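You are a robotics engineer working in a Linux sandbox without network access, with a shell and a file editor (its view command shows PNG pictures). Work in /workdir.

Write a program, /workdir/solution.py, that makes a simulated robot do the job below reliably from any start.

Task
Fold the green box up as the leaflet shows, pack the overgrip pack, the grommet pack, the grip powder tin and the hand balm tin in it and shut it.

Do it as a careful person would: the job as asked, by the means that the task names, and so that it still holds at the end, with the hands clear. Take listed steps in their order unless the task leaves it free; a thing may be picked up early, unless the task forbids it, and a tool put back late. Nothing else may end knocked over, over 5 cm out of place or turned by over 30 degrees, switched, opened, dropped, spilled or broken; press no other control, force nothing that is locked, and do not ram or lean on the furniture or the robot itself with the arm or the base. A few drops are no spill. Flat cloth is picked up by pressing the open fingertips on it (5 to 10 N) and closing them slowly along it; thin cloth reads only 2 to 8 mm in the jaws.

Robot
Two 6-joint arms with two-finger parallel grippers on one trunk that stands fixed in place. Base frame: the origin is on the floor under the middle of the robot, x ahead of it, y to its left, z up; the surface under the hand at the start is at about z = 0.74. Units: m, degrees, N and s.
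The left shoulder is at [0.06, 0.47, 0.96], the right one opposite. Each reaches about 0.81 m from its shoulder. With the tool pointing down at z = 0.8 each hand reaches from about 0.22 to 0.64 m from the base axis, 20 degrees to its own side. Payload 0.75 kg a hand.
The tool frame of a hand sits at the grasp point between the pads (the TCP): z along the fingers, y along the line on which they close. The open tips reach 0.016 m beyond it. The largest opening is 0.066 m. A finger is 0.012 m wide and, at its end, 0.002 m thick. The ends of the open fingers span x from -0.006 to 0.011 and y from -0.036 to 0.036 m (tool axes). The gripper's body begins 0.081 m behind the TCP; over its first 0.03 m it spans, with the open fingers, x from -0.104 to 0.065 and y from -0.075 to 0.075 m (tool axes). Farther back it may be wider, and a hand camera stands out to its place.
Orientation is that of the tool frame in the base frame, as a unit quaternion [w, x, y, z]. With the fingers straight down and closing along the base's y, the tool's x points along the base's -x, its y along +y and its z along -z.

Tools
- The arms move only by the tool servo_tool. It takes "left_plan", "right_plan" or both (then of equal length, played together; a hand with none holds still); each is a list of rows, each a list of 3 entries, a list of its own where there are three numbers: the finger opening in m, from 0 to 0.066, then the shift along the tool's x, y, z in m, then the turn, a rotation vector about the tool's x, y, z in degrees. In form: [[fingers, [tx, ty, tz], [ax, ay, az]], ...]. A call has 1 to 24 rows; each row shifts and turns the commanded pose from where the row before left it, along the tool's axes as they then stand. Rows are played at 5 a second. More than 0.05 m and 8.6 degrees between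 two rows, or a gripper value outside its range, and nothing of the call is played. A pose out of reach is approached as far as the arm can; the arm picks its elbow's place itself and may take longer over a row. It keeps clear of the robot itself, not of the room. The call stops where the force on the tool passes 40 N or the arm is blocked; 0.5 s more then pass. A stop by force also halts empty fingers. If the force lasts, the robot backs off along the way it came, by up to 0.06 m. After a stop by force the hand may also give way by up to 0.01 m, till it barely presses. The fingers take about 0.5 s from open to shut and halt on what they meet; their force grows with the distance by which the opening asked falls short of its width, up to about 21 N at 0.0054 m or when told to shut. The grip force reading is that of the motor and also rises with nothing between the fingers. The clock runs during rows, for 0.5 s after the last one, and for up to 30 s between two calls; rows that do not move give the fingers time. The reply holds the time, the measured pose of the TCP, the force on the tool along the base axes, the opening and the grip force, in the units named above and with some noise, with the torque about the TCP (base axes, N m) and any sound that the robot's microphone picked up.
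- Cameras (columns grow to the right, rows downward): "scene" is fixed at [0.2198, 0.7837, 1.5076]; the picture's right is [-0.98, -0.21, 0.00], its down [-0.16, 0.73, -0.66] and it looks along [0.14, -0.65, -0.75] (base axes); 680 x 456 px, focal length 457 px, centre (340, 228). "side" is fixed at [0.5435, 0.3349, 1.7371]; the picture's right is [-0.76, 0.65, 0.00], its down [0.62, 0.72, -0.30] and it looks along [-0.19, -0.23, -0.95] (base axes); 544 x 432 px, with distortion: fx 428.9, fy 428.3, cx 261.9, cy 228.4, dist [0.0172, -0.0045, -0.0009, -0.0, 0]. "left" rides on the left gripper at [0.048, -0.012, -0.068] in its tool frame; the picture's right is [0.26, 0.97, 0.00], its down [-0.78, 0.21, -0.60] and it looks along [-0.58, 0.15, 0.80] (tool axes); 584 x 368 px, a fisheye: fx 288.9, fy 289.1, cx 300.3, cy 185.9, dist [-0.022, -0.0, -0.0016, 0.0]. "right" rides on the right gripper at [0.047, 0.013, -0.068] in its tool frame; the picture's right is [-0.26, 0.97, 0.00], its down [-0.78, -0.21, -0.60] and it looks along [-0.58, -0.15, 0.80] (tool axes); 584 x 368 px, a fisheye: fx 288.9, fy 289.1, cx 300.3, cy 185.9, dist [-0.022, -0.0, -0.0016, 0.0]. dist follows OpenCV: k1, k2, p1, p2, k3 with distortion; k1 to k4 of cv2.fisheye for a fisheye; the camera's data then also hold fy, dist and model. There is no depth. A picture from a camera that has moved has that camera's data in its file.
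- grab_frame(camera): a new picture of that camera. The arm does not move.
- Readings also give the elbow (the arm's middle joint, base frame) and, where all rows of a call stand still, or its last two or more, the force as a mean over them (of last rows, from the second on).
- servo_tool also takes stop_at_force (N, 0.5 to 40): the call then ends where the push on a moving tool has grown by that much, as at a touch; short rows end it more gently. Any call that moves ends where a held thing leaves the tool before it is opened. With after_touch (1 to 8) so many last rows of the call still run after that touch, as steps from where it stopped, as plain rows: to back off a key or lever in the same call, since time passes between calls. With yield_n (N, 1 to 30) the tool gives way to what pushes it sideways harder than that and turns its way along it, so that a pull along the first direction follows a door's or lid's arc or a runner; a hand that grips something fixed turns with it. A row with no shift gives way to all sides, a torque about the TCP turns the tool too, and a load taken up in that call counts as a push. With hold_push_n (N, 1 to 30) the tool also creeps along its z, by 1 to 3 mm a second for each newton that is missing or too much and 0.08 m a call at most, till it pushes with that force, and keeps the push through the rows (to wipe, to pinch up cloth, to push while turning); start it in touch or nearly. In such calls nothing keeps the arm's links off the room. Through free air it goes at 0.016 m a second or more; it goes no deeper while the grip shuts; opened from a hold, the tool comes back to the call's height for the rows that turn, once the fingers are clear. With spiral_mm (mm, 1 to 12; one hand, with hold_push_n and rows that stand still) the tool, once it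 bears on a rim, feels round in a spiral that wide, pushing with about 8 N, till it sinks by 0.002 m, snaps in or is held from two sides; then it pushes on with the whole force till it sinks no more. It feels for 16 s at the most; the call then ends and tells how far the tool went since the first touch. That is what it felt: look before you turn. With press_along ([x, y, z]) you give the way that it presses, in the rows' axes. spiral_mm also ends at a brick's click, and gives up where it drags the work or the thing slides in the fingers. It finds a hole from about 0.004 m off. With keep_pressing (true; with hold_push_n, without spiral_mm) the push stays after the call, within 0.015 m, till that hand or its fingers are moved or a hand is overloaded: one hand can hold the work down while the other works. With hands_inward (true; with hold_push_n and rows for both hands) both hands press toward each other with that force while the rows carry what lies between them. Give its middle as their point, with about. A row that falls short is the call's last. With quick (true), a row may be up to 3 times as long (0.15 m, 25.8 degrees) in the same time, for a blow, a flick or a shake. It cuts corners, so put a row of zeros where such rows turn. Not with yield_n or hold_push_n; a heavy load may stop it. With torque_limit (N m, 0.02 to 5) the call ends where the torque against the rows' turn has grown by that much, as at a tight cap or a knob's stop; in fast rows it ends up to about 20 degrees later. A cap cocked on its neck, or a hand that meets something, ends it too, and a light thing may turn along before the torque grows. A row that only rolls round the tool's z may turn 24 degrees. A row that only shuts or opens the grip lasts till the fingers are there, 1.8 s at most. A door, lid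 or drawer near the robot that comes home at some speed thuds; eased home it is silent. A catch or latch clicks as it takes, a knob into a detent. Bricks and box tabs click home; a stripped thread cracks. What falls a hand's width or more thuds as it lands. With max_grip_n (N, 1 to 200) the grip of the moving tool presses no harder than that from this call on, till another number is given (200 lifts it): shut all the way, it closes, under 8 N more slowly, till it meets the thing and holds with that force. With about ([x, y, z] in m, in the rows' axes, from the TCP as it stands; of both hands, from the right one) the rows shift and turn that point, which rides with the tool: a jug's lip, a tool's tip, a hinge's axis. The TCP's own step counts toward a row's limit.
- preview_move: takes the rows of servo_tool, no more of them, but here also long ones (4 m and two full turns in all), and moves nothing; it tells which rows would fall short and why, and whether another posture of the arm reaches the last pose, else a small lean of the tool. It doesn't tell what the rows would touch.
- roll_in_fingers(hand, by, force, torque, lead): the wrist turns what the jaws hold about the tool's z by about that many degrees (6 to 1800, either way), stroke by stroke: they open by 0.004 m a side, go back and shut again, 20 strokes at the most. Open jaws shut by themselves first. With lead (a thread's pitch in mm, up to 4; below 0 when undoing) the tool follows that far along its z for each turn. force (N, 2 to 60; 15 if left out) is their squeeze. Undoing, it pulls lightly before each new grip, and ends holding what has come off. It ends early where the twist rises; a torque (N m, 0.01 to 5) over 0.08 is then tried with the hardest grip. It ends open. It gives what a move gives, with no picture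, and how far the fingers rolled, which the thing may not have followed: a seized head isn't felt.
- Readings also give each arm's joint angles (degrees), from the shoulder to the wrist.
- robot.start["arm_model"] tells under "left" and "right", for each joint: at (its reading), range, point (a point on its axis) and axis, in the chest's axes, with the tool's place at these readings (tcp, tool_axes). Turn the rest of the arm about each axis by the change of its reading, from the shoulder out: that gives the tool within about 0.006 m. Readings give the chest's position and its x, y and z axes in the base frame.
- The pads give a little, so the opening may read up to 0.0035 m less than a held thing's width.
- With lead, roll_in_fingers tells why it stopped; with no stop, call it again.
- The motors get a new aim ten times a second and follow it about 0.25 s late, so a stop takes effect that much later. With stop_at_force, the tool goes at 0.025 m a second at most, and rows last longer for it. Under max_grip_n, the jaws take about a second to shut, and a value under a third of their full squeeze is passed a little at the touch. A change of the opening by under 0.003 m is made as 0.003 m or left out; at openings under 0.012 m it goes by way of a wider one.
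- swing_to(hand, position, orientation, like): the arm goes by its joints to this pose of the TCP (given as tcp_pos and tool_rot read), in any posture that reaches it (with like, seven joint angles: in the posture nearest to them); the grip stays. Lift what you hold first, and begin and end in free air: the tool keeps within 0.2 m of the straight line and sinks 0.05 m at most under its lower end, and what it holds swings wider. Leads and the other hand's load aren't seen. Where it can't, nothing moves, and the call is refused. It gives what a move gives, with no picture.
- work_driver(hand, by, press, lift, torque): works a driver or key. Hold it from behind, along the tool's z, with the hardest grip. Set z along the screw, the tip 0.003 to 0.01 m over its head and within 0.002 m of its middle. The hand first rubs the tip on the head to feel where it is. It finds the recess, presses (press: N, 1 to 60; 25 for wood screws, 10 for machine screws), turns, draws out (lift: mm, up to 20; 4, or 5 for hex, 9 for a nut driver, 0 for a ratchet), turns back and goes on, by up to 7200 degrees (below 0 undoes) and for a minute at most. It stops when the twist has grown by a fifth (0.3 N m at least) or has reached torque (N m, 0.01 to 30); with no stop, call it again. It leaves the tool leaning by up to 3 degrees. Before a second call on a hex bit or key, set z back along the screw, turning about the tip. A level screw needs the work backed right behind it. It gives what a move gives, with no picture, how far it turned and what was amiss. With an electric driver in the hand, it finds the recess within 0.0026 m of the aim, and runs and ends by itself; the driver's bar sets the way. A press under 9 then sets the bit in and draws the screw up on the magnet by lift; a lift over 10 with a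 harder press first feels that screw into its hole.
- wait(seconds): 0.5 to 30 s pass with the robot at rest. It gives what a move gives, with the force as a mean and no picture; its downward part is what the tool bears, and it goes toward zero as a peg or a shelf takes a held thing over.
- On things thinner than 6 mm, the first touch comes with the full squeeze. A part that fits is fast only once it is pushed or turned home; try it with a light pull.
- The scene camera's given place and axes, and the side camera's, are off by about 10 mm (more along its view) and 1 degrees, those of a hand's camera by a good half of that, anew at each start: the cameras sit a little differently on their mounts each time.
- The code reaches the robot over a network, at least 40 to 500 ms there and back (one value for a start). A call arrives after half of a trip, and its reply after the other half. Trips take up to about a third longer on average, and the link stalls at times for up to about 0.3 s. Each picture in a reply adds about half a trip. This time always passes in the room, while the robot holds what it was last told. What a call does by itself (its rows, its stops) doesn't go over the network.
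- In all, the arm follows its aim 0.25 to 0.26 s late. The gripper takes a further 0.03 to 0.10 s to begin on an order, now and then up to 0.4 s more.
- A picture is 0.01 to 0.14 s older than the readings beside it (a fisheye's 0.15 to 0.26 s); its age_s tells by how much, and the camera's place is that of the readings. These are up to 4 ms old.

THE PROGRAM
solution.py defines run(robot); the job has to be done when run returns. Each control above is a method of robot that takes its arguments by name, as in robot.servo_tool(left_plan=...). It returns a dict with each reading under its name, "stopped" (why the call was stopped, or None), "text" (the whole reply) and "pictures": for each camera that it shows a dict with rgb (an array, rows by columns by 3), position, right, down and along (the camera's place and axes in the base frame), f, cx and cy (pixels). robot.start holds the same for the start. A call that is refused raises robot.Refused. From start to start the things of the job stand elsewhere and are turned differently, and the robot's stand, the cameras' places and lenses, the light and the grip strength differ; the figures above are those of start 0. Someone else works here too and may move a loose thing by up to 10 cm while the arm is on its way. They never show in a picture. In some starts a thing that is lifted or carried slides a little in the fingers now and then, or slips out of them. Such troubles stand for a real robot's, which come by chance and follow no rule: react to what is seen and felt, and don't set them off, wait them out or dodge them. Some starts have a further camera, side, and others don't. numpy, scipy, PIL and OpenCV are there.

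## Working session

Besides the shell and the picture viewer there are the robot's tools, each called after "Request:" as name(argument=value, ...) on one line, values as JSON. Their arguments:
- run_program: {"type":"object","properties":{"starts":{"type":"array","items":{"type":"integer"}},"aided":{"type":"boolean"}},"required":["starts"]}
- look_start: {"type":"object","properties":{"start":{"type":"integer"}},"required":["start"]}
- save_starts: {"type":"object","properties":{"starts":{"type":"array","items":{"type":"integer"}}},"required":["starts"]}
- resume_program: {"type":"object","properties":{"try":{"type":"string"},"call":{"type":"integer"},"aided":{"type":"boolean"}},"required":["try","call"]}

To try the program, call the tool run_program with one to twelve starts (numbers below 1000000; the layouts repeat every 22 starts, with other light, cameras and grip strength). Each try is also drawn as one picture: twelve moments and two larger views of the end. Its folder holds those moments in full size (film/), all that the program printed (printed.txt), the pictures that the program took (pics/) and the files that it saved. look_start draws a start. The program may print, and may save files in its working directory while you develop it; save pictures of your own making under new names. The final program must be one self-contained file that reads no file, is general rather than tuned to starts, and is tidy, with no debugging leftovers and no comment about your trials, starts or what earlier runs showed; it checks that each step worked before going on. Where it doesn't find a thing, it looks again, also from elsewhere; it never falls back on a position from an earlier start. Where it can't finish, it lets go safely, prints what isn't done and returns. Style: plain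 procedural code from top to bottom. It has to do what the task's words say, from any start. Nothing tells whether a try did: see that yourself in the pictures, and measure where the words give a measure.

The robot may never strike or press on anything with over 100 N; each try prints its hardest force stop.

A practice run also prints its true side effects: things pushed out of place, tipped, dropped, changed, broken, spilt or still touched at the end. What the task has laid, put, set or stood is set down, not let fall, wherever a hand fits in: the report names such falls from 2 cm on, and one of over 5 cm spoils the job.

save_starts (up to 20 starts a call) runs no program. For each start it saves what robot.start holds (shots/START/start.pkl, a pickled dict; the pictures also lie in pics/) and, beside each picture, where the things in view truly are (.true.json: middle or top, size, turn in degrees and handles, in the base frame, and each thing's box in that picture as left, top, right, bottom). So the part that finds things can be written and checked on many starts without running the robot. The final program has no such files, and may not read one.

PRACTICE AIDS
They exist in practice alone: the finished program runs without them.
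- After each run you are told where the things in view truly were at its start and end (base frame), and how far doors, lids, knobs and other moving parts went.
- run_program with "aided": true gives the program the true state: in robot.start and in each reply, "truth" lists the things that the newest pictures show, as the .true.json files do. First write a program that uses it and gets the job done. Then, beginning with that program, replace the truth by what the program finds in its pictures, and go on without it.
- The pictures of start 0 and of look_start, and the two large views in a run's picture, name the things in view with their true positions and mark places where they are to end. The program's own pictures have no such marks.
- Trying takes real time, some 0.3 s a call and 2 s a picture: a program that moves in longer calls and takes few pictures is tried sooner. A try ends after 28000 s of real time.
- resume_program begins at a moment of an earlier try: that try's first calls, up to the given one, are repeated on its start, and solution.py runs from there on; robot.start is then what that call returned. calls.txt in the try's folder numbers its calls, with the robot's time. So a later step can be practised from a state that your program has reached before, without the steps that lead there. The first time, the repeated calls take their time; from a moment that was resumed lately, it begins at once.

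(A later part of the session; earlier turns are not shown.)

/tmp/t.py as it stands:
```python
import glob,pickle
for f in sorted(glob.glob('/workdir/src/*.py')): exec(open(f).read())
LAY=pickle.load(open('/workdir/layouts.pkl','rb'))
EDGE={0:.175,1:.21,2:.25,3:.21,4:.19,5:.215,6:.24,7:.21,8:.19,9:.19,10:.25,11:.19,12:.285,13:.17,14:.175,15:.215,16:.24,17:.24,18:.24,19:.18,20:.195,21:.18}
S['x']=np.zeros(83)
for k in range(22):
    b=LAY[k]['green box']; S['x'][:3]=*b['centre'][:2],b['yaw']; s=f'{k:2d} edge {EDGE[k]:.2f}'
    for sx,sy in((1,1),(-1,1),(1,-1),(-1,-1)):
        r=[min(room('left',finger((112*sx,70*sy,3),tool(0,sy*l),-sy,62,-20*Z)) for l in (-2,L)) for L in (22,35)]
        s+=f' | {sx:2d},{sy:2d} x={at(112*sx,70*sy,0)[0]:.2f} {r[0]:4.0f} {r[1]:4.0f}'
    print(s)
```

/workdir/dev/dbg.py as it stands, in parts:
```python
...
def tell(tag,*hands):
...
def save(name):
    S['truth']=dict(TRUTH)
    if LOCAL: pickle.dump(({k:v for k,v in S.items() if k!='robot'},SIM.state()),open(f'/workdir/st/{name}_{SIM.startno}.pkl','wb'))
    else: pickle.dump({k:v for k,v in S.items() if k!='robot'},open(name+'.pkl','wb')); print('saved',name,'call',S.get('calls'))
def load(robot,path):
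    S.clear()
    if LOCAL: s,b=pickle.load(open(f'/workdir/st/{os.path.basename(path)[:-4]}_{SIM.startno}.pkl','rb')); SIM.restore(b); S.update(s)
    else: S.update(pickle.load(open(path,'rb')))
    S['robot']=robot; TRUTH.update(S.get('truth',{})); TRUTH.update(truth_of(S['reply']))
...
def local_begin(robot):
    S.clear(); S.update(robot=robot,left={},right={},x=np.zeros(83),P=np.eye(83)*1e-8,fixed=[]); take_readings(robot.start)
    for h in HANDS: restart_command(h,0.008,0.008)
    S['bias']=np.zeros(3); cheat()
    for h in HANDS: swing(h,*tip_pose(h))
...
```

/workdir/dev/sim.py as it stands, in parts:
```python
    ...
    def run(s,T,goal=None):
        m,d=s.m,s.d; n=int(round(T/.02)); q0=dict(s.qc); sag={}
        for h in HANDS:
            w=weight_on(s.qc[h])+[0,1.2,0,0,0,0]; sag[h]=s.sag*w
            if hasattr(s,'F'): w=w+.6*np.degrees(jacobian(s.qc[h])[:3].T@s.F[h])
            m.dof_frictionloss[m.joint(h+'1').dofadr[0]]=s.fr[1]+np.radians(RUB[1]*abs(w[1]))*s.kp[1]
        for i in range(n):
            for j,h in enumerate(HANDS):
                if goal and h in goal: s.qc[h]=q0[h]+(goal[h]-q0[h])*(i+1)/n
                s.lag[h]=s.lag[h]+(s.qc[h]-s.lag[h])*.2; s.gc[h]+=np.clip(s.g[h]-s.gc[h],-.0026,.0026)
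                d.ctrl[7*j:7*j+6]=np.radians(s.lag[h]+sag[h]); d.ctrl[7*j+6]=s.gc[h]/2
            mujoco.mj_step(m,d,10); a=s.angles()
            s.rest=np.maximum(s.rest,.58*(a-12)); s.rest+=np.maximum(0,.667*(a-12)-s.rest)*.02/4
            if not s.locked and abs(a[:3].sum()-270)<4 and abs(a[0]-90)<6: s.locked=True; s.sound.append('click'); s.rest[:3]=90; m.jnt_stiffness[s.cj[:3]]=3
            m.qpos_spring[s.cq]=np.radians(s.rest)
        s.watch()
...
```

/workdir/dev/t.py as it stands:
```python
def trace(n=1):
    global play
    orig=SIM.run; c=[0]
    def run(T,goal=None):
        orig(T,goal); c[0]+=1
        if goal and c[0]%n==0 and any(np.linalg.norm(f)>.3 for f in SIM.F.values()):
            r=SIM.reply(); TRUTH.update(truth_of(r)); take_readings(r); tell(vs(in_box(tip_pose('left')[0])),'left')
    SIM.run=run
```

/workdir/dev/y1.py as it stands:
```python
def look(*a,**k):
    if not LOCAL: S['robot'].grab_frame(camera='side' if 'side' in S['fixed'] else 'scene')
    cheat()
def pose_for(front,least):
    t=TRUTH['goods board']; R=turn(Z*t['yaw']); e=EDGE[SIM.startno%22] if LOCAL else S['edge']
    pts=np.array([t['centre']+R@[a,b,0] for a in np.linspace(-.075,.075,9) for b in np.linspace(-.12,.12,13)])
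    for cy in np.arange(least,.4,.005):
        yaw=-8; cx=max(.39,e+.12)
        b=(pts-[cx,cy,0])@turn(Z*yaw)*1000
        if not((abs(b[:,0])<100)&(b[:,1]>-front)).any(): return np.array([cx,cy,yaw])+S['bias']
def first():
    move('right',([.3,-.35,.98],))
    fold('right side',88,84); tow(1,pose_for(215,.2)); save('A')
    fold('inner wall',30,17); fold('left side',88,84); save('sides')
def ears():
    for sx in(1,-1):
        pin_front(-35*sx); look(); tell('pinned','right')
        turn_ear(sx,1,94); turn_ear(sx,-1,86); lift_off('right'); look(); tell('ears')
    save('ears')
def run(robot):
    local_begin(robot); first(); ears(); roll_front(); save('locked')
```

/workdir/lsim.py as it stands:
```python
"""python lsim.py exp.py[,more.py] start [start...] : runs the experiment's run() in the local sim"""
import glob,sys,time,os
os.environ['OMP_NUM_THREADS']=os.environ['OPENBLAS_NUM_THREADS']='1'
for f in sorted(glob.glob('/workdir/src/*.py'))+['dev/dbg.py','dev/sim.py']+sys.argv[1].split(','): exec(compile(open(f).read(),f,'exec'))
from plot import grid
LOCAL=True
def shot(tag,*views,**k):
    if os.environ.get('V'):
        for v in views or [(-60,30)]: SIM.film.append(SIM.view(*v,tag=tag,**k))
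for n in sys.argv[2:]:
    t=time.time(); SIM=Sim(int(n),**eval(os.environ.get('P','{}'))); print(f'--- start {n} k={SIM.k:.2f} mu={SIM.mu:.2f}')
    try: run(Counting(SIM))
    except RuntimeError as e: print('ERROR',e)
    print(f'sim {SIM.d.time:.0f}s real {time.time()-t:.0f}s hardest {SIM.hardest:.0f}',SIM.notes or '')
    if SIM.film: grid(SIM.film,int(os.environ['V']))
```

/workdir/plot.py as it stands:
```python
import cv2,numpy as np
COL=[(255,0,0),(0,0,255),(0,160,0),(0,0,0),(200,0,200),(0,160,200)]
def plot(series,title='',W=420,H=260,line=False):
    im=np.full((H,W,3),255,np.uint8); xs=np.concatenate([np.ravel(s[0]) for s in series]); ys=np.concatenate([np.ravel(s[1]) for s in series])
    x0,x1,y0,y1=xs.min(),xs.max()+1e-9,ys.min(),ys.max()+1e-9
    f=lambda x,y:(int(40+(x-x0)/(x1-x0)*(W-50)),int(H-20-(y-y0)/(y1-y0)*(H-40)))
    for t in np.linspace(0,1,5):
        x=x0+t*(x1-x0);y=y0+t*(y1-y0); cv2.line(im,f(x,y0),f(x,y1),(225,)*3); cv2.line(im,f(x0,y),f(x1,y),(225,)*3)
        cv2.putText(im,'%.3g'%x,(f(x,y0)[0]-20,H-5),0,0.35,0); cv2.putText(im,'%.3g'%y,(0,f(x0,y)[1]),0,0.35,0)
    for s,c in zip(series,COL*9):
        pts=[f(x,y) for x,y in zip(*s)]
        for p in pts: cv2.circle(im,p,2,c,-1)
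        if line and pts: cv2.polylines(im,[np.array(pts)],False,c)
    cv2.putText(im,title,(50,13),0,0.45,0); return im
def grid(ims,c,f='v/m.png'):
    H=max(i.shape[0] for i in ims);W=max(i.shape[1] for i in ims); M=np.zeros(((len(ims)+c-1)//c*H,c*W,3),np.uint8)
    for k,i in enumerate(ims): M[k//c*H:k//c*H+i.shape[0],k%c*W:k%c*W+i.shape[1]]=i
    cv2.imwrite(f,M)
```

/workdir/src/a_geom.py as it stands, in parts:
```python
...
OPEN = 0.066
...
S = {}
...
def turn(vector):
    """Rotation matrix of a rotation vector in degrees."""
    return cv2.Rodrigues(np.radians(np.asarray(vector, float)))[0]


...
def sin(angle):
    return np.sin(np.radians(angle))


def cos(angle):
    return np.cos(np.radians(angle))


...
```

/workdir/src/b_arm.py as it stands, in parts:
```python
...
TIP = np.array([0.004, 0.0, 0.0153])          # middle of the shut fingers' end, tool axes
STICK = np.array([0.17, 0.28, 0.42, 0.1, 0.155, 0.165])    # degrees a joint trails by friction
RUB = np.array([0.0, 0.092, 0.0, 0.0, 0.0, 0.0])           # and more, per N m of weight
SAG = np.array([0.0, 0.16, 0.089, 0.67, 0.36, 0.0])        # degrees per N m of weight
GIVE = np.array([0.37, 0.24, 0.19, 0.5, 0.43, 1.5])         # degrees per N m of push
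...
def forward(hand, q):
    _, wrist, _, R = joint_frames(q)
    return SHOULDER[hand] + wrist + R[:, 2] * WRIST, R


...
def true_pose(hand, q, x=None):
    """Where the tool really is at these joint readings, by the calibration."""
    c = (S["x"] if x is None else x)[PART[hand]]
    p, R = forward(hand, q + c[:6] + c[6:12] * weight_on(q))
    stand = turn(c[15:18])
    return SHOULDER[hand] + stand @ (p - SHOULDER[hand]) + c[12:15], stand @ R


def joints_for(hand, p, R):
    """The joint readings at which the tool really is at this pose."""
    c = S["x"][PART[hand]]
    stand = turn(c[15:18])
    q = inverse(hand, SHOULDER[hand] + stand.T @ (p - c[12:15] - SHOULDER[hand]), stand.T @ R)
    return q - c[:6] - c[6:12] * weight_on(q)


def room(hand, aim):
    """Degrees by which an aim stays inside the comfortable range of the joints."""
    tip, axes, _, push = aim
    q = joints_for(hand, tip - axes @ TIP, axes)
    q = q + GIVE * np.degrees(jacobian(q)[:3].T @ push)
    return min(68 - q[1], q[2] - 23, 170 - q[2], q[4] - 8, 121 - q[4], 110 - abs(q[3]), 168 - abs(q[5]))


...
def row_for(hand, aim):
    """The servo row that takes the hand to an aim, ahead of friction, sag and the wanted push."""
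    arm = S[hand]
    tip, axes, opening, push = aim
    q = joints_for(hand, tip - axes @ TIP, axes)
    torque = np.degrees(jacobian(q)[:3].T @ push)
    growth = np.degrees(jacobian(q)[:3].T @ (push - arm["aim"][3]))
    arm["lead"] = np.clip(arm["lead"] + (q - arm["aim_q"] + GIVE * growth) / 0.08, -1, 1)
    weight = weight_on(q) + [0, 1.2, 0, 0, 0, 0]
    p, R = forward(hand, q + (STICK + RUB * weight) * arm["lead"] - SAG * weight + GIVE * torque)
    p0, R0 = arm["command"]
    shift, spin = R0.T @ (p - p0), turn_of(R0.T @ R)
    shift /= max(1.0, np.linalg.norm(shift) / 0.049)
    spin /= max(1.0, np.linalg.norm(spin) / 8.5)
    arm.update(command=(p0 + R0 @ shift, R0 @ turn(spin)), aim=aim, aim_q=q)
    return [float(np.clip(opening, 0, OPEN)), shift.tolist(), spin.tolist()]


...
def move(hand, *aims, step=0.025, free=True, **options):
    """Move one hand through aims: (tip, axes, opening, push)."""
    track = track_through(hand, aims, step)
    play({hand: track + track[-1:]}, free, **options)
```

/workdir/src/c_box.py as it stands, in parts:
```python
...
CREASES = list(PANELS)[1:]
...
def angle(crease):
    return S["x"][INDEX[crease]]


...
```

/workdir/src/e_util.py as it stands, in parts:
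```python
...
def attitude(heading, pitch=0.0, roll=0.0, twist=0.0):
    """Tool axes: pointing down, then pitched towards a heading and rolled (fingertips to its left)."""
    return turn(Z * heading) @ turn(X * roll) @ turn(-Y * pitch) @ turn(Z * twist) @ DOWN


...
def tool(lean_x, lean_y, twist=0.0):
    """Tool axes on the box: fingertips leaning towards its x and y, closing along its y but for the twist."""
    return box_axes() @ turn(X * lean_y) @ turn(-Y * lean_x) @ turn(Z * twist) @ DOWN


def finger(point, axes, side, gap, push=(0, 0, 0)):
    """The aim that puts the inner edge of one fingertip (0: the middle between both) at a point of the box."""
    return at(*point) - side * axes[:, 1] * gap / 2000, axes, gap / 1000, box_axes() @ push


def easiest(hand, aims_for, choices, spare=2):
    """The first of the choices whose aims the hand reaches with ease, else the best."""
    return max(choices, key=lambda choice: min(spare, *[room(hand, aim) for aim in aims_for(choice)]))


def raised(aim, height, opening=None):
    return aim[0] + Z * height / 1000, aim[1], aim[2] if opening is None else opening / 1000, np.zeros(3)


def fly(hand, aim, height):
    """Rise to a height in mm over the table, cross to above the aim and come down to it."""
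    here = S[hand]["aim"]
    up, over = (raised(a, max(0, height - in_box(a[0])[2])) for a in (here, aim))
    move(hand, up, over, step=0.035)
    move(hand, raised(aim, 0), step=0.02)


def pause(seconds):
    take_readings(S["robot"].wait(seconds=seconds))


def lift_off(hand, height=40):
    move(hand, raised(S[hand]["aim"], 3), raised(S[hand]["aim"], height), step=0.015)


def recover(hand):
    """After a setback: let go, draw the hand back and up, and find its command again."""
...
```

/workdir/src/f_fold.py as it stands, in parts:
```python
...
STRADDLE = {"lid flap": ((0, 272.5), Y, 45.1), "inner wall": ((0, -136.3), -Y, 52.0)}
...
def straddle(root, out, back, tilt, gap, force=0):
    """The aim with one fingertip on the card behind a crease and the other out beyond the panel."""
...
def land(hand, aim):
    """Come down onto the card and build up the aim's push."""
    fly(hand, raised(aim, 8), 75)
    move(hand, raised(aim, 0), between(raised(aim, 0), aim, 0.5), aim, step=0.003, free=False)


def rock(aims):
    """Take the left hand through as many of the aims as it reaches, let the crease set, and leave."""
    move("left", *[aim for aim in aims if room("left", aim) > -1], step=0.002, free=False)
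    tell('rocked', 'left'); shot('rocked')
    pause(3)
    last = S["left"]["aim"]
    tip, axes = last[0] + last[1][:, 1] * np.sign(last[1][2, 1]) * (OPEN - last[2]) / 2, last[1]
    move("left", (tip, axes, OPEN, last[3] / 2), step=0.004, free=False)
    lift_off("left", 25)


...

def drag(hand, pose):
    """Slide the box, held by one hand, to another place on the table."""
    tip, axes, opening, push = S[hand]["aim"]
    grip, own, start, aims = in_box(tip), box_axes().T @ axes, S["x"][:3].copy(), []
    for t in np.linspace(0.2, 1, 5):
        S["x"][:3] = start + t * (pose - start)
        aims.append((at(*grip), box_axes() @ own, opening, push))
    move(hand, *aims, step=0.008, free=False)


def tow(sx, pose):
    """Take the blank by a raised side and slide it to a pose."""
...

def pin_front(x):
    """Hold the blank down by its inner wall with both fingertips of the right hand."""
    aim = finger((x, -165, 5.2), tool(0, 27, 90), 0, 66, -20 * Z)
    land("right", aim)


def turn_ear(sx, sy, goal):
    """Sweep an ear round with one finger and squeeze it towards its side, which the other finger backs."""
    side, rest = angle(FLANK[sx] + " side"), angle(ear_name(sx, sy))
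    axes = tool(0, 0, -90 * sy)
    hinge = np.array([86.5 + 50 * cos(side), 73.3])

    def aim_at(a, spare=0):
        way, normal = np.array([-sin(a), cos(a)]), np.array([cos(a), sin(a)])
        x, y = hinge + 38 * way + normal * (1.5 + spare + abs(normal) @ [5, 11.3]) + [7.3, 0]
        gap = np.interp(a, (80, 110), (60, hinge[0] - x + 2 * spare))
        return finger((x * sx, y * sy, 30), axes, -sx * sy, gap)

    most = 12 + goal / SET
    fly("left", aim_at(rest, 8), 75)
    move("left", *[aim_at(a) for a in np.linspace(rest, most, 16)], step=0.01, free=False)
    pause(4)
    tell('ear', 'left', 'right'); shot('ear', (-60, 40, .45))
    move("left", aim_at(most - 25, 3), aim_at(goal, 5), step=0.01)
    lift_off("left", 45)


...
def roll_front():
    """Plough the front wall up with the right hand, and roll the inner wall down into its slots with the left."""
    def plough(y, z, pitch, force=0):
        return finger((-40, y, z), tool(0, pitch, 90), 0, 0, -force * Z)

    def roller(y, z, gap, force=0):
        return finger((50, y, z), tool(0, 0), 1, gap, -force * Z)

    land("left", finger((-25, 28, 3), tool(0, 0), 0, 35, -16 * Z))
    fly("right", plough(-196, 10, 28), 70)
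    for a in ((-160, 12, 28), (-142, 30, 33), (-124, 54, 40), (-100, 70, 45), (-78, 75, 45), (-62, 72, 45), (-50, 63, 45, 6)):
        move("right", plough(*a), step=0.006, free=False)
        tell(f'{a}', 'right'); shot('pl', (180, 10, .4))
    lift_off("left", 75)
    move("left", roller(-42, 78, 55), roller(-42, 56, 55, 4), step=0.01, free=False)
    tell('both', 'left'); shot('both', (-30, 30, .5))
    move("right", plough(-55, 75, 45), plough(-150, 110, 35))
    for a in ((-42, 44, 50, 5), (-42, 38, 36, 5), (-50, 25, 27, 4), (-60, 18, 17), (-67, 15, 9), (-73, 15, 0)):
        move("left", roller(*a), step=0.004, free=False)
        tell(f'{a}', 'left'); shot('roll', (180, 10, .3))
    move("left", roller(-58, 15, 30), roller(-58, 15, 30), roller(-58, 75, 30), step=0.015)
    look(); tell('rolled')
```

```bash
cd /workdir
python - <<'E'
s=open('/workdir/src/b_arm.py').read()
s=s.replace('''(q - arm["aim_q"] + GIVE * growth) / 0.08''','''(q - arm["aim_q"] + 0.2 * GIVE * growth) / 0.08''')
s=s.replace('''    p, R = forward(hand, q + (STICK + RUB * weight) * arm["lead"] - SAG * weight + GIVE * torque)''','''    friction = STICK + RUB * np.maximum(0, weight - 0.8 * torque)
    p, R = forward(hand, q + friction * arm["lead"] - SAG * weight + GIVE * torque)''')
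open('/workdir/src/b_arm.py','w').write(s)
s=open('/workdir/dev/sim.py').read()
s=s.replace("w=w+.6*np","w=w+.8*np")
open('/workdir/dev/sim.py','w').write(s)
E
cat > dev/y2.py <<'E'
def pry2(crease,steps,squeeze=4.5,force=22,cf=200,SL=0):
    (root, out, length), rest = STRADDLE[crease], max(0, angle(crease))
    reach = length * (cos(rest) - 0.1 * sin(rest))
    back = min(12, 62.5 - reach)
    land("left", straddle(root, out, back, -2, back + reach + 6, force))
    aims=[straddle(root, out, back, -2, back + reach - s, force) for s in (0, squeeze,squeeze)]
    for tilt in (0, 2, 4, 6, *range(10, 45, 4)):
        n=sum(tilt>=t for t in steps)
        aims.append(straddle(root, out, back-SL*(squeeze-2+3*n), tilt, back + reach - squeeze - 3*n, force))
    if not steps: aims=aims[:2]+[(a[0],a[1],a[2]-.006,a[3]) for a in aims[2:]]
    move("left", *[aim for aim in aims if room("left", aim) > -1], step=0.002, free=False,max_grip_n=cf)
    return SIM.rest[CREASES.index(crease)]
def run(robot):
    local_begin(robot); move('right',([.3,-.35,.98],)); out=''; save('u')
    for n in('right side','lid flap'):
        load(robot,'u.pkl'); fly('left',raised(straddle(*STRADDLE[n][:2],9,0,66),30),75); save('t')
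        for k in(dict(steps=(4,)),dict(steps=(4,14)),dict(steps=(4,14,26),cf=10),dict(steps=(),cf=7),dict(steps=(),cf=9),dict(steps=(),cf=11),dict(steps=(),cf=9,force=26)):
            load(robot,'t.pkl')
            try: out+=' %3.0f'%pry2(n,**k)
            except Setback: out+='  --'
        out+=' |'
    print(out)
E
(python lsim.py dev/y1.py,dev/y2.py 0 2 3 4 > v/1.txt &  python lsim.py dev/y1.py,dev/y2.py 6 7 8 10 > v/2.txt; wait); cat v/1.txt v/2.txt | grep -v "^sim\|STOP"
```

```text
--- start 0 k=0.31 mu=0.33
  17   0   1   7   1  20  19 |   9   1   3   8  15  15   6 |
--- start 2 k=0.26 mu=0.34
  13   0   0   3  18  18  19 |   3   0   0   4   2   3  13 |
--- start 3 k=0.23 mu=0.33
  19   1   7   4  19  20  19 |   1   0   0   0   0   0   0 |
--- start 4 k=0.35 mu=0.36
  16   0   1  20   3  15  16 |  --  --  --  --  --  --  -- |
--- start 6 k=0.30 mu=0.34
  17   0   7   9   3  20  21 |  16   0  21  16  16   0  18 |
--- start 7 k=0.31 mu=0.41
  21   0   1  10   4  21   8 |  13   0   3  18   3  15  21 |
--- start 8 k=0.27 mu=0.42
  20  19   8  21  21  21  21 |  17   0   2  10  19  18   9 |
--- start 10 k=0.35 mu=0.32
  17   0   9  20  20  20  21 |  --  --  --  --  --  --  -- |
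```

```bash
cd /workdir && python - <<'E'
s=open('/workdir/src/f_fold.py').read()
i=s.index('def rock'); j=s.index('def drag')
s=s[:i]+'''def within_reach(aims):
    return [aim for aim in aims if room("left", aim) > -1]


def pry(crease):
    """Pin the card with one finger, press the other on a panel's edge and rock the hand to raise it."""
    (root, out, length), rest = STRADDLE[crease], max(0, angle(crease))
    reach = length * (cos(rest) - 0.1 * sin(rest))
    back = min(12, 62.5 - reach)
    land("left", straddle(root, out, back, -2, back + reach + 6, 22))
    steps = [(-2, 0), (-2, 4.5), (-2, 4.5), (0, 4.5), (2, 4.5), (4, 7.5)] + [(tilt, 7.5) for tilt in range(6, 45, 4)]
    move("left", *within_reach([straddle(root, out, back, tilt, back + reach - squeeze, 22) for tilt, squeeze in steps]),
         step=0.002, free=False)
    tell('rocked', 'left'); shot('rocked')
    pause(2)
    tip, axes, opening, push = S["left"]["aim"]
    move("left", (tip + axes[:, 1] * np.sign(axes[2, 1]) * (OPEN - opening) / 2, axes, OPEN, push / 2), step=0.004, free=False)
    lift_off("left", 25)


def bend(crease, tilt, pose=None):
    """Draw a half-raised panel up between the fingers and bend it over; then slide the blank to a pose, if given."""
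    root, out, _ = STRADDLE[crease]
    land("left", straddle(root, out, 6, 0, 66, 16))
    move("left", straddle(root, out, 6, 0, 30, 16), straddle(root, out, 4, 8, 6, 12), straddle(root, out, 2, 12, 0, 6),
         *within_reach([straddle(root, out, 2 + a / 15, a, 0, 6) for a in np.linspace(15, tilt, 8)]), step=0.002, free=False)
    pause(5)
    tell('bent', 'left'); shot('bent', (-90 * abs(out[0]), 10, .4))
    move("left", straddle(root, out, 1, 0, 0), step=0.004, free=False)
    if pose is not None:
        drag("left", pose)
    move("left", straddle(root, out, 2, 0, 24, 3), step=0.006, free=False)
    move("left", raised(straddle(root, out, 2, 0, 24), 4), raised(straddle(root, out, 2, 0, 24), 70), step=0.02)


def fold(crease, least, tilt=50, pose=None):
    """Work a panel's crease until it stands by itself at the least angle or more."""
    for _ in range(9):
        if angle(crease) >= least:
            return
        try:
            if angle(crease) > 24:
                bend(crease, tilt, pose)
            else:
                pry(crease)
        except Setback as e:
            print(e)
            recover("left")
        look(); tell('rest')
    raise RuntimeError(f"the {crease} does not come up")


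'''+s[j:s.index('def tow')]+s[s.index('def pin_front'):]
open('/workdir/src/f_fold.py','w').write(s)
s=open('/workdir/dev/y1.py').read()
s=s.replace("fold('right side',88,84); tow(1,pose_for(215,.2));","fold('right side',74,50,pose_for(215,.2));").replace("fold('inner wall',30,17); fold('left side',88,84)","fold('inner wall',17); fold('left side',74)")
open('/workdir/dev/y1.py','w').write(s)
E
V=6 python lsim.py dev/y1.py 0
```

```text
--- start 0 k=0.31 mu=0.33
[23] rocked: RS=18 x=348 y=235 yaw=-27 |l miss 0,1,-1 g53/8 |floor/L-1:24  
[28] rest:   
[40] rocked: RS=74 |l miss -0,0,-1 g53/3 |L1/RS:5 floor/L-1:22  
[45] rest: RS=38  
[62] bent: RS=124 x=344 y=237 |l miss -1,0,1 g5/19 |L1/RS:24 floor/L-1:68 L-1/RS:72  
[71] rest: RS=72 x=388 y=201 yaw=-8  
[86] bent: RS=125 x=385 y=202 |l miss -0,0,1 g4/19 |L1/RS:24 floor/L-1:55 L-1/RS:61  
[94] rest: RS=75 x=388  
[109] rocked: T=22 I=27 |l miss -1,-3,-1 g55/0 |F/L1:18 I/L-1:9  
[114] rest: T=6 I=9  
[127] rocked: T=33 I=32 y=204 |l miss -1,-2,-1 g54/5 |F/L1:22 I/L-1:4  
[132] rest: T=13 I=12  
[145] rocked: T=42 I=35 |l miss -0,1,-2 g52/7 |F/L1:26 I/L-1:3  
[150] rest: T=18 I=14  
[164] rocked: T=41 I=34 |l miss -1,0,-1 g52/8 |F/L1:25 I/L-1:3  
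[169] rest: T=19 I=14  
[182] rocked: T=41 I=34 |l miss -2,-0,-1 g52/8 |F/L1:25 I/L-1:2  
[187] rest: T=19 I=15  
[199] rocked: T=41 I=34 |l miss 0,1,-1 g52/7 |F/L1:25 I/L-1:2  
[204] rest: T=19 I=15  
[216] rocked: T=41 I=35 |l miss -1,1,-1 g52/7 |F/L1:25 I/L-1:3  
[221] rest: T=19 I=15  
[233] rocked: T=40 I=34 y=203 |l miss -1,1,-1 g52/7 |F/L1:25 I/L-1:2  
[238] rest: T=19 I=15  
[250] rocked: T=40 I=34 |l miss -1,0,-1 g52/8 |F/L1:25 I/L-1:2  
[255] rest: T=19 I=15  
ERROR the inner wall does not come up
sim 255s real 62s hardest 33 
```

```bash
cd /workdir && python - <<'E'
s=open('/workdir/src/f_fold.py').read()
i=s.index('def bend'); j=s.index('def fold')
s=s[:i]+'''def bend(crease, most, pose=None):
    """Pin the card with one finger and draw a half-raised panel over with the other; then tow the blank, if asked."""
    (root, out, length), back = STRADDLE[crease], 11

    def aim_at(a, squeeze=0, force=22):
        tilt = max(0, a - 84, (a - 60) / 3)
        edge = length * np.array([cos(a), sin(a)]) + [back + 1.5 * sin(a), -1.5 * cos(a) - 1.5 - 2.4 * sin(tilt)]
        across, up = edge @ turn(Z * tilt)[:2, :2]
        return straddle(root, out, back, tilt, across - 0.1 * up - squeeze, force)

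    land("left", straddle(root, out, back, 0, 66, 22))
    move("left", *within_reach([aim_at(a, np.clip((a - 60) / 10, 0, 2)) for a in np.linspace(slope(crease), most, 18)]),
         step=0.003, free=False)
    pause(5)
    tell('bent', 'left'); shot('bent', (-90 * abs(out[0]), 10, .4))
    move("left", straddle(root, out, back, 0, 30, 12), step=0.004, free=False)
    if pose is not None:
        move("left", *[raised(straddle(root, out, b, 0, gap), 15) for b, gap in ((back, 30), (-2, 0), (-2, 0))], step=0.006)
        drag("left", pose)
        move("left", *[raised(straddle(root, out, back, 0, 30), 15)] * 2)
    move("left", raised(straddle(root, out, back, 0, 30), 15), raised(straddle(root, out, back, 0, 36), 70), step=0.015)


def slope(crease):
    return angle(crease) + angle("wall top") * (crease == "inner wall")


'''+s[j:]
s=s.replace("max(0, angle(crease))","max(0, slope(crease))").replace("if angle(crease) >","if slope(crease) >").replace("least, tilt=50","least, most=135").replace("bend(crease, tilt, pose)","bend(crease, most, pose)")
open('/workdir/src/f_fold.py','w').write(s)
s=open('/workdir/dev/y1.py').read()
s=s.replace("74,50,","74,135,").replace("'inner wall',17","'inner wall',22")
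open('/workdir/dev/y1.py','w').write(s)
E
V=6 python lsim.py dev/y1.py 0
```

```text
--- start 0 k=0.31 mu=0.33
[23] rocked: RS=18 x=348 y=235 yaw=-27 |l miss 0,1,-1 g53/8 |floor/L-1:24  
[28] rest:   
[40] rocked: RS=74 |l miss -0,0,-1 g53/3 |L1/RS:5 floor/L-1:22  
[45] rest: RS=38  
[61] bent: RS=119 x=340 y=239 |l miss -0,0,-1 g7/3 |L1/RS:7 floor/L-1:41 L-1/RS:18  
[72] rest: RS=69 x=383 y=202 yaw=-9  
[88] bent: RS=123 x=376 y=204 |l miss 1,0,-0 g6/2 |L1/RS:8 floor/L-1:39 L-1/RS:18  
[98] rest: RS=73 x=384 y=201  
[113] bent: RS=124 x=380 |l miss 3,0,-0 g7/1 |L1/RS:11 floor/L-1:14  
[123] rest: RS=74 x=384  
[138] rocked: T=23 I=25 y=203 |l miss -2,-3,-1 g55/2 |F/L1:20 I/L-1:7  
[143] rest: T=7 I=8  
[155] rocked: T=31 I=33 y=205 |l miss -2,-3,-1 g53/3 |F/L1:19 I/L-1:7  
[160] rest: T=12 I=13  
[175] rocked: LS=50 |l miss -2,0,-0 g55/0 |floor/L1:21 L-1/LS:9  
[180] rest: LS=23  
[191] rocked: LS=77 |l miss -0,0,-1 g49/8 |floor/L1:27 L-1/LS:4  
[196] rest: LS=40  
[212] bent: LS=134 LFE=-4 LBE=-4 |l miss -6,-0,0 g6/5 |floor/L1:12 L-1/LS:20 floor/LFE:21 floor/LBE:22 F/LFE:8 B/LBE:9  
[217] rest: LS=79 LFE=-0 LBE=-0 x=387 y=204  
[225] pinned: F=-5 T=2 I=3 |r miss -2,0,1 g66/0 |I/R1:11 I/R-1:19  
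[237] ear: RS=78 RBE=159 x=389 y=203 |l miss -0,4,-1 g19/2 |r miss -1,0,1 g66/0 |L1/RS:2 L-1/RBE:4 I/R1:10 I/R-1:20  
ERROR the left hand does not reach
sim 241s real 52s hardest 36 
```

```bash
cd /workdir && python - <<'E'
s=open('/workdir/src/f_fold.py').read()
i=s.index('def bend'); j=s.index('def slope')
s=s[:i]+'''def upright(crease):
    """Pin the card with one finger and draw a half-raised panel upright with the other."""
    root, out, _ = STRADDLE[crease]
    land("left", straddle(root, out, 11, 0, 66, 18))
    move("left", *[straddle(root, out, 11, tilt, gap, 18) for tilt, gap in ((0, 32), (10, 14), (26, 12))], step=0.002, free=False)
    pause(2)
    tell('upright', 'left')
    move("left", straddle(root, out, 11, 0, 36, 10), step=0.004, free=False)
    lift_off("left", 16)


def bend(crease, most, pose=None):
    """Pinch an upright panel and bend it over so far that it stays up; then tow the blank by it, if asked."""
    root, out, _ = STRADDLE[crease]

    def aim_at(a, force=0):
        point = np.r_[root, 1.5] + 20 * (cos(a) * out + sin(a) * Z)
        return finger(point, straddle(root, out, 0, a - 84, 0)[1], 0, 0, -force * Z)

    around = raised(straddle(root, out, 11, 0, 40), 18)
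    if np.linalg.norm(S["left"]["aim"][0] - around[0]) > 0.015:
        fly("left", around, 75)
    move("left", aim_at(84), aim_at(84), *within_reach([aim_at(a, 4) for a in np.linspace(90, most, 10)]), step=0.004, free=False)
    pause(5)
    tell('bent', 'left'); shot('bent', (-90 * abs(out[0]), 10, .4))
    move("left", *within_reach([aim_at(a) for a in np.linspace(most, 84, 6)]), step=0.006, free=False)
    if pose is not None:
        drag("left", pose)
    around = raised(straddle(root, out, 11, 0, 30), 18)
    move("left", around, around, raised(around, 50), step=0.015)


'''+s[j:]
s=s.replace('''            if slope(crease) > 24:
                bend(crease, most, pose)
            else:
                pry(crease)''','''            if slope(crease) < 24:
                pry(crease)
            else:
                if slope(crease) < 58:
                    upright(crease)
                bend(crease, most, pose)''')
s=s.replace('''    axes = tool(0, 0, -90 * sy)
''','''    lean = 0 if sy > 0 else 15
    axes = tool(0, -lean, -90 * sy)
''').replace("+ [7.3, 0]","+ [7.3, 23 * sin(lean)]")
open('/workdir/src/f_fold.py','w').write(s)
E
V=6 python lsim.py dev/y1.py 0
```

```text
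--- start 0 k=0.31 mu=0.33
[23] rocked: RS=18 x=348 y=235 yaw=-27 |l miss 0,1,-1 g53/8 |floor/L-1:24  
[28] rest:   
[40] rocked: RS=74 |l miss -0,0,-1 g53/3 |L1/RS:5 floor/L-1:22  
[45] rest: RS=38  
[58] upright: RS=101 x=340 y=239 |l miss 0,0,-1 g11/0 |L1/RS:5 floor/L-1:22 L-1/RS:9  
[70] bent: RS=131 RFE=-2 RBE=-3 x=349 y=232 |l miss 1,-1,0 g3/19 |L1/RS:23 L-1/RS:16 floor/RFE:10 floor/RBE:11 F/RFE:5 B/RBE:6  
[78] rest: RS=77 RFE=-0 RBE=-0 x=385 y=201 yaw=-9  
[92] rocked: T=21 I=26 |l miss -2,-3,-1 g55/0 |F/L1:20 I/L-1:9  
[97] rest: T=5 I=8  
[111] rocked: T=30 I=33 y=203 |l miss -2,-3,-1 g53/3 |F/L1:22 I/L-1:6  
[116] rest: T=11 I=13  
[131] rocked: LS=20 x=388 |l miss -2,1,-1 g52/11 |floor/L1:28  
[136] rest:   
[147] rocked: LS=73 |l miss -1,1,-1 g52/4 |floor/L1:22 L-1/LS:5  
[152] rest: LS=38  
[165] upright: LS=107 |l miss -4,0,-0 g11/1 |floor/L1:24 L-1/LS:9  
[177] bent: LS=135 LFE=-5 LBE=-5 x=390 y=199 |l miss 1,-1,1 g5/19 |L1/LS:16 L-1/LS:22 floor/LFE:24 floor/LBE:26 F/LFE:9 B/LBE:10  
[182] rest: LS=80 LFE=-0 LBE=-0 x=393 y=201  
[190] pinned: F=-5 T=2 I=3 |r miss -0,-0,1 g66/0 |I/R1:9 I/R-1:22  
[202] ear: RS=79 RBE=160 x=394 |l miss -0,4,-1 g19/2 |r miss -0,-0,1 g66/0 |L1/RS:2 L-1/RBE:3 I/R1:9 I/R-1:21  
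[223] ear: B=1 RFE=144 RBE=95 |l miss 0,-2,4 g26/2 |r miss -0,0,1 g66/0 |L1/RFE:3 L-1/RS:1 I/R1:11 I/R-1:19  
[229] ears: F=-0 T=11 I=13 B=0 RS=77 RFE=84  
[234] pinned: F=-5 T=2 I=3 |r miss 1,0,1 g66/0 |I/R1:10 I/R-1:23  
ERROR the left hand does not reach
sim 234s real 48s hardest 37 
```

```bash
cd /workdir && python - <<'E'
s=open('/workdir/src/e_util.py').read()
s=s.replace('''    move(hand, up, over, step=0.035)
''','''    midway = sum(joints_for(hand, a[0] - a[1] @ TIP, a[1]) for a in (up, over)) / 2
    move(hand, up, ((up[0] + over[0]) / 2, true_pose(hand, midway)[1]), over, step=0.035)
''')
open('/workdir/src/e_util.py','w').write(s)
E
cat > dev/y2.py <<'E'
def run(robot):
    load(robot,'sides.pkl'); ears(); roll_front(); save('locked')
E
V=6 python lsim.py dev/y1.py,dev/y2.py 0
```

```text
--- start 0 k=0.31 mu=0.33
[190] pinned: F=-5 T=2 I=3 LS=80 RS=77 x=392 y=200 yaw=-8 |r miss -0,-0,1 g66/0 |I/R1:9 I/R-1:21  
[203] ear: RS=79 RBE=160 x=394 |l miss -0,4,-1 g19/2 |r miss -0,-0,1 g66/0 |L1/RS:2 L-1/RBE:3 I/R1:9 I/R-1:22  
[224] ear: B=1 RFE=144 RBE=95 |l miss 0,-2,4 g26/2 |r miss -0,0,1 g66/0 |L1/RFE:3 L-1/RS:1 I/R1:11 I/R-1:19  
[229] ears: F=-0 T=11 I=13 B=0 RS=77 RFE=84  
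[235] pinned: F=-5 T=2 I=3 |r miss 1,0,1 g66/0 |I/R1:15 I/R-1:20  
[252] ear: F=-3 LS=100 LBE=7 x=406 y=193 |l miss -1,-0,-0 g18/1 |r miss 3,-1,1 g66/0 |L1/LS:3 I/R1:13 I/R-1:15 LBE/Lid:1  
[273] ear: F=-0 T=-0 I=1 LS=80 LFE=8 x=447 y=198 yaw=-23 |l miss -0,-5,4 g25/1 |r miss 1,1,1 g66/0 |L-1/LS:4 I/R1:9 I/R-1:18  
[278] ears: T=11 I=13 LFE=6  
[292] (-160, 12, 28): T=29 I=30 LS=78 LFE=7 |r miss 0,-1,-1 g-2/16 |floor/L1:16 floor/L-1:11 I/R-1:3 LFE/T:2  
[294] (-142, 30, 33): T=36 I=40 LS=74 |r miss -1,-3,-5 g-2/16 |floor/L1:16 floor/L-1:11 I/R-1:3 LFE/T:6  
[297] (-124, 54, 40): F=28 T=39 I=33 LS=63 LFE=47 |r miss -1,-3,-3 g-2/16 |floor/L1:16 floor/L-1:11 I/R1:3 I/R-1:3 F/LFE:2  
[299] (-100, 70, 45): F=55 T=34 I=29 LS=66 LFE=72 |r miss -1,-1,-2 g-2/16 |floor/L1:16 floor/L-1:11 I/R1:2 I/R-1:2 F/LFE:2  
[300] (-78, 75, 45): F=67 T=38 I=32 LS=69 LFE=80 |r miss -0,0,2 g-2/16 |floor/L1:16 floor/L-1:10 I/R1:2 I/R-1:2 F/LFE:2  
[302] (-62, 72, 45): F=78 T=41 I=35 LS=75 LFE=86 RFE=86 |r miss 0,2,4 g-2/16 |floor/L1:16 floor/L-1:10 I/R1:3 I/R-1:3 F/LFE:1 I/LFE:2  
[304] (-50, 63, 45, 6): F=79 T=56 I=48 LS=84 RS=84 LFE=88 RFE=90 |r miss 0,-0,0 g-2/16 |floor/L1:17 floor/L-1:11 I/R1:4 I/R-1:4 F/LFE:1 I/LFE:4 I/RFE:2  
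[310] both: F=66 I=62 LS=90 RS=90 RFE=89 x=451 y=196 |l miss 18,74,20 g55/0 |left palm/right d405:60 I/R1:16 I/R-1:18 F/LFE:3 I/LFE:20 I/RFE:20 !!{'left palm/right d405': (60.9)}  
[314] (-42, 44, 50, 5): F=37 T=29 I=29 LS=75 RS=77 LFE=68 RFE=84 x=449 y=203 yaw=-28 |l miss -2,2,-6 g49/0 |F/LFE:1 !!{'left palm/right d405': (58.2)}  
[316] (-42, 38, 36, 5): F=39 RFE=87 |l miss -4,2,-7 g36/0 |F/LFE:1  
[317] (-50, 25, 27, 4): RFE=85 x=450 y=206 |l miss -2,2,-4 g26/0 |F/LFE:1  
[319] (-60, 18, 17): F=37 |l miss 0,-0,-0 g17/0 |F/LFE:1  
[320] (-67, 15, 9):  |l miss 1,1,-1 g9/0 |F/LFE:1  
[322] (-73, 15, 0): RS=79 RFE=87 x=448 y=204 yaw=-26 |l miss 1,0,-1 g3/19 |L1/RFE:19 L-1/RFE:19 F/LFE:1  
[324] rolled: F=39 RS=77 RFE=84 x=445 y=197  
sim 324s real 28s hardest 39 
```

View /workdir/v/m.png

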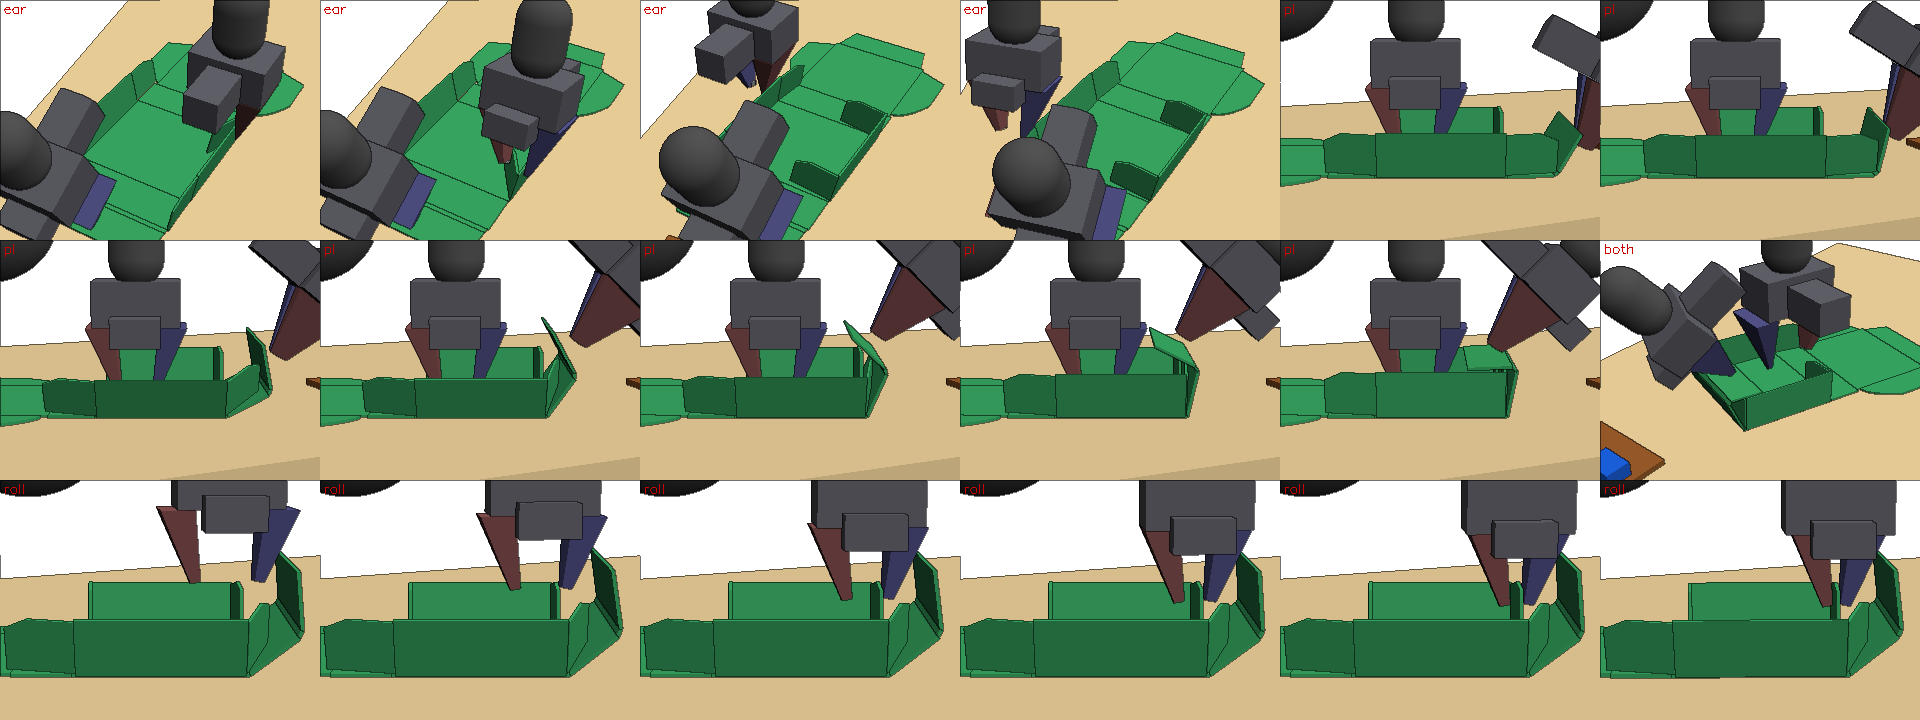

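```bash
cd /workdir && cat > dev/y2.py <<'E'
def run(robot):
    load(robot,'sides.pkl'); pin_front(35); look(); tell('pinned'); trace(2); turn_ear(-1,1,94)
E
python lsim.py dev/y1.py,dev/t.py,dev/y2.py 0 | sed 's/|l miss [^ ]*//; s/I.R1:[0-9]* I.R-1:[0-9]*//' | tail -28 | head -20
```

```text
--- start 0 k=0.31 mu=0.33
[190] pinned: F=-5 T=2 I=3 LS=80 RS=77 x=392 y=200 yaw=-8  
[190] -97,11,76:   g30/0 |I/R-1:20  
[191] -123,64,75:   g45/0 |  
[191] -145,108,75:   g60/0 |  
[192] -145,111,72:   g60/0 |  
[192] -146,112,42:   g60/0 |  
[194] -139,112,30:   g60/0 |  
[194] -128,112,30: LS=87 LBE=10  g60/0 |LBE/L1:1   
[195] -117,110,30: F=-3 Lid=1 LS=97 LBE=18  g60/1 |LBE/L1:3  LBE/Lid:1  
[195] -108,104,29: F=1 T=-1 I=1 B=-5 Lid=4 LS=108  g59/4 |LBE/L1:12  F/LFE:1 B/LBE:7 LBE/Lid:9  
[195] -100,95,29: x=399 yaw=-10  g51/4 |LBE/L1:15  F/LFE:3 B/LBE:10 LBE/Lid:12  
[196] -89,89,29: B=-1 Lid=-0 LS=114 LBE=4  g38/1 |L1/LS:10 LBE/L1:6  F/LFE:1  
[196] -83,70,29: F=-2 B=1 LBE=0 x=402  g33/2 |L1/LS:4   
[197] -83,55,30: LS=109  g24/1 |L1/LS:3  B/LBE:1  
[197] -87,44,30: LS=102 LBE=2  g18/1 |L1/LS:3   
[202] ear: LS=101 x=404  g18/1 |r miss 2,-1,1 g66/0 |L1/LS:2   
[202] -86,53,30: F=-4 T=1 LS=111 yaw=-12  g38/2 |L1/LS:4  LBE/Lid:1  
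[203] -87,72,30: x=407  g47/2 |L1/LS:3  B/LBE:1  
[203] -90,87,30: I=2 LS=106 x=409  g51/1 |L1/LS:3  B/LBE:1  
```

```bash
cd /workdir && python - <<'E'
s=open('/workdir/src/f_fold.py').read()
s=s.replace('''    aim = finger((x, -165, 5.2), tool(0, 27, 90), 0, 66, -20 * Z)
    land("right", aim)
''','''    def aim_at(pitch):
        return finger((x, -120, 3 + 4.8 * sin(pitch)), tool(0, pitch, 90), 0, 66, -22 * Z)

    land("right", aim_at(easiest("right", lambda pitch: [aim_at(pitch)], range(26, 45, 2))))
''').replace("by its inner wall with","by its front wall with")
s=s.replace("finger((-40, y, z), tool(0, pitch, 90), 0, 0, -force * Z)","finger((-50, y, z), attitude(S[\"x\"][2] + 65, pitch), 0, 0, -force * Z)")
s=s.replace("finger((50, y, z), tool(0, 0), 1,","finger((52, y, z), tool(-8, 0), 1,")
s=s.replace("finger((-25, 28, 3), tool(0, 0), 0, 35, -16 * Z)","finger((0, 34, 3), tool(0, 0), 0, 50, -20 * Z)")
s=s.replace('''    lift_off("left", 75)
    move("left", roller(-42, 78, 55), roller(-42, 56, 55, 4), step=0.01, free=False)''','''    lift_off("left", 75)
    move("left", roller(50, 78, 55), roller(-42, 78, 55))
    move("left", roller(-42, 52, 55, 4), step=0.006, free=False)''')
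open('/workdir/src/f_fold.py','w').write(s)
s=open('/workdir/dev/y1.py').read()
s=s.replace("pin_front(-35*sx)","pin_front(-25*sx)")
open('/workdir/dev/y1.py','w').write(s)
E
cat > dev/y2.py <<'E'
def run(robot):
    load(robot,'sides.pkl'); ears(); roll_front(); save('locked')
E
V=6 python lsim.py dev/y1.py,dev/y2.py 0
```

```text
--- start 0 k=0.31 mu=0.33
[190] pinned: T=12 I=13 LS=80 RS=77 x=393 y=201 yaw=-8 |r miss -1,-0,1 g66/0 |F/R1:6 F/R-1:26  
[203] ear: B=-3 Lid=2 RS=104 LFE=-4 RBE=17 x=418 y=176 yaw=-7 |l miss 9,16,3 g19/2 |r miss 16,-5,1 g66/1 |L1/RS:11 L1/RBE:2 F/R1:19 F/R-1:13 Lid/RBE:1 !!{'left d405/right d405': (65.7)}  
[224] ear: B=-1 LS=78 RS=99 LFE=-5 RBE=15 x=409 y=183 yaw=-4 |l miss 6,1,5 g26/2 |r miss 10,-2,1 g66/1 |L-1/RS:4 F/R1:18 F/R-1:9  
[229] ears: Lid=0 LS=80 RS=77 LFE=-0 x=402 yaw=-6  
[235] pinned:  |r miss -20,11,1 g66/0 |L1/right d405:16 F/R1:15 !!{'left fisheye/right finger-1': (22.6), 'left finger1/right d405': (25.8)}  
[252] ear: LS=84 LBE=151 y=177 yaw=-4 |l miss 1,2,-0 g19/2 |r miss -13,7,1 g65/2 |LBE/L1:4 L-1/LS:2 F/R1:2 F/R-1:28 !!{'left finger1/right d405': (26.1), 'left fisheye/right d405': (56.0), 'left finger-1/right d405': (26.4)}  
[273] ear: LS=86 LFE=98 LBE=89 x=432 y=181 yaw=-14 |l miss 5,-14,16 g25/0 |r miss -4,5,1 g66/0 |L-1/LFE:13 F/R1:9 F/R-1:18  
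[278] ears: LS=80 LFE=55 y=179  
[293] (-160, 12, 28): F=2 T=33 I=33 |r miss 1,-1,-0 g-2/16 |floor/L1:19 floor/L-1:7 I/R1:3 F/RFE:1 !!{'left finger-1/right d405': (5.4)}  
[295] (-142, 30, 33): T=44 I=38 |r miss 1,-2,-3 g-2/16 |floor/L1:21 floor/L-1:10 I/R1:3 F/RFE:4  
[297] (-124, 54, 40): T=55 I=46 B=0 |r miss 2,-4,-4 g-2/15 |floor/L1:21 floor/L-1:11 I/R1:4 F/RFE:4  
[299] (-100, 70, 45): F=0 T=26 I=23 |r miss -0,0,0 g-2/16 |floor/L1:22 floor/L-1:12  
[301] (-78, 75, 45):  |r miss 0,0,0 g-2/16 |floor/L1:22 floor/L-1:12  
[302] (-62, 72, 45):  |r miss 1,0,-0 g-2/16 |floor/L1:22 floor/L-1:12  
[304] (-50, 63, 45, 6):  |r miss -1,-5,-12 g-2/16 |floor/L1:22 floor/L-1:12  
[310] both:  |l miss -1,1,-5 g56/0 |  
[314] (-42, 44, 50, 5):  |l miss -3,2,-7 g50/0 |  
[316] (-42, 38, 36, 5):  |l miss -3,3,-9 g36/0 |  
[318] (-50, 25, 27, 4):  |l miss -2,-0,-5 g26/0 |  
[319] (-60, 18, 17):  |l miss 1,-1,-1 g17/0 |  
[321] (-67, 15, 9):  |l miss -0,0,-0 g9/0 |  
[322] (-73, 15, 0):  |l miss -1,-0,-0 g-2/16 |  
[324] rolled:   
sim 324s real 25s hardest 61 
```

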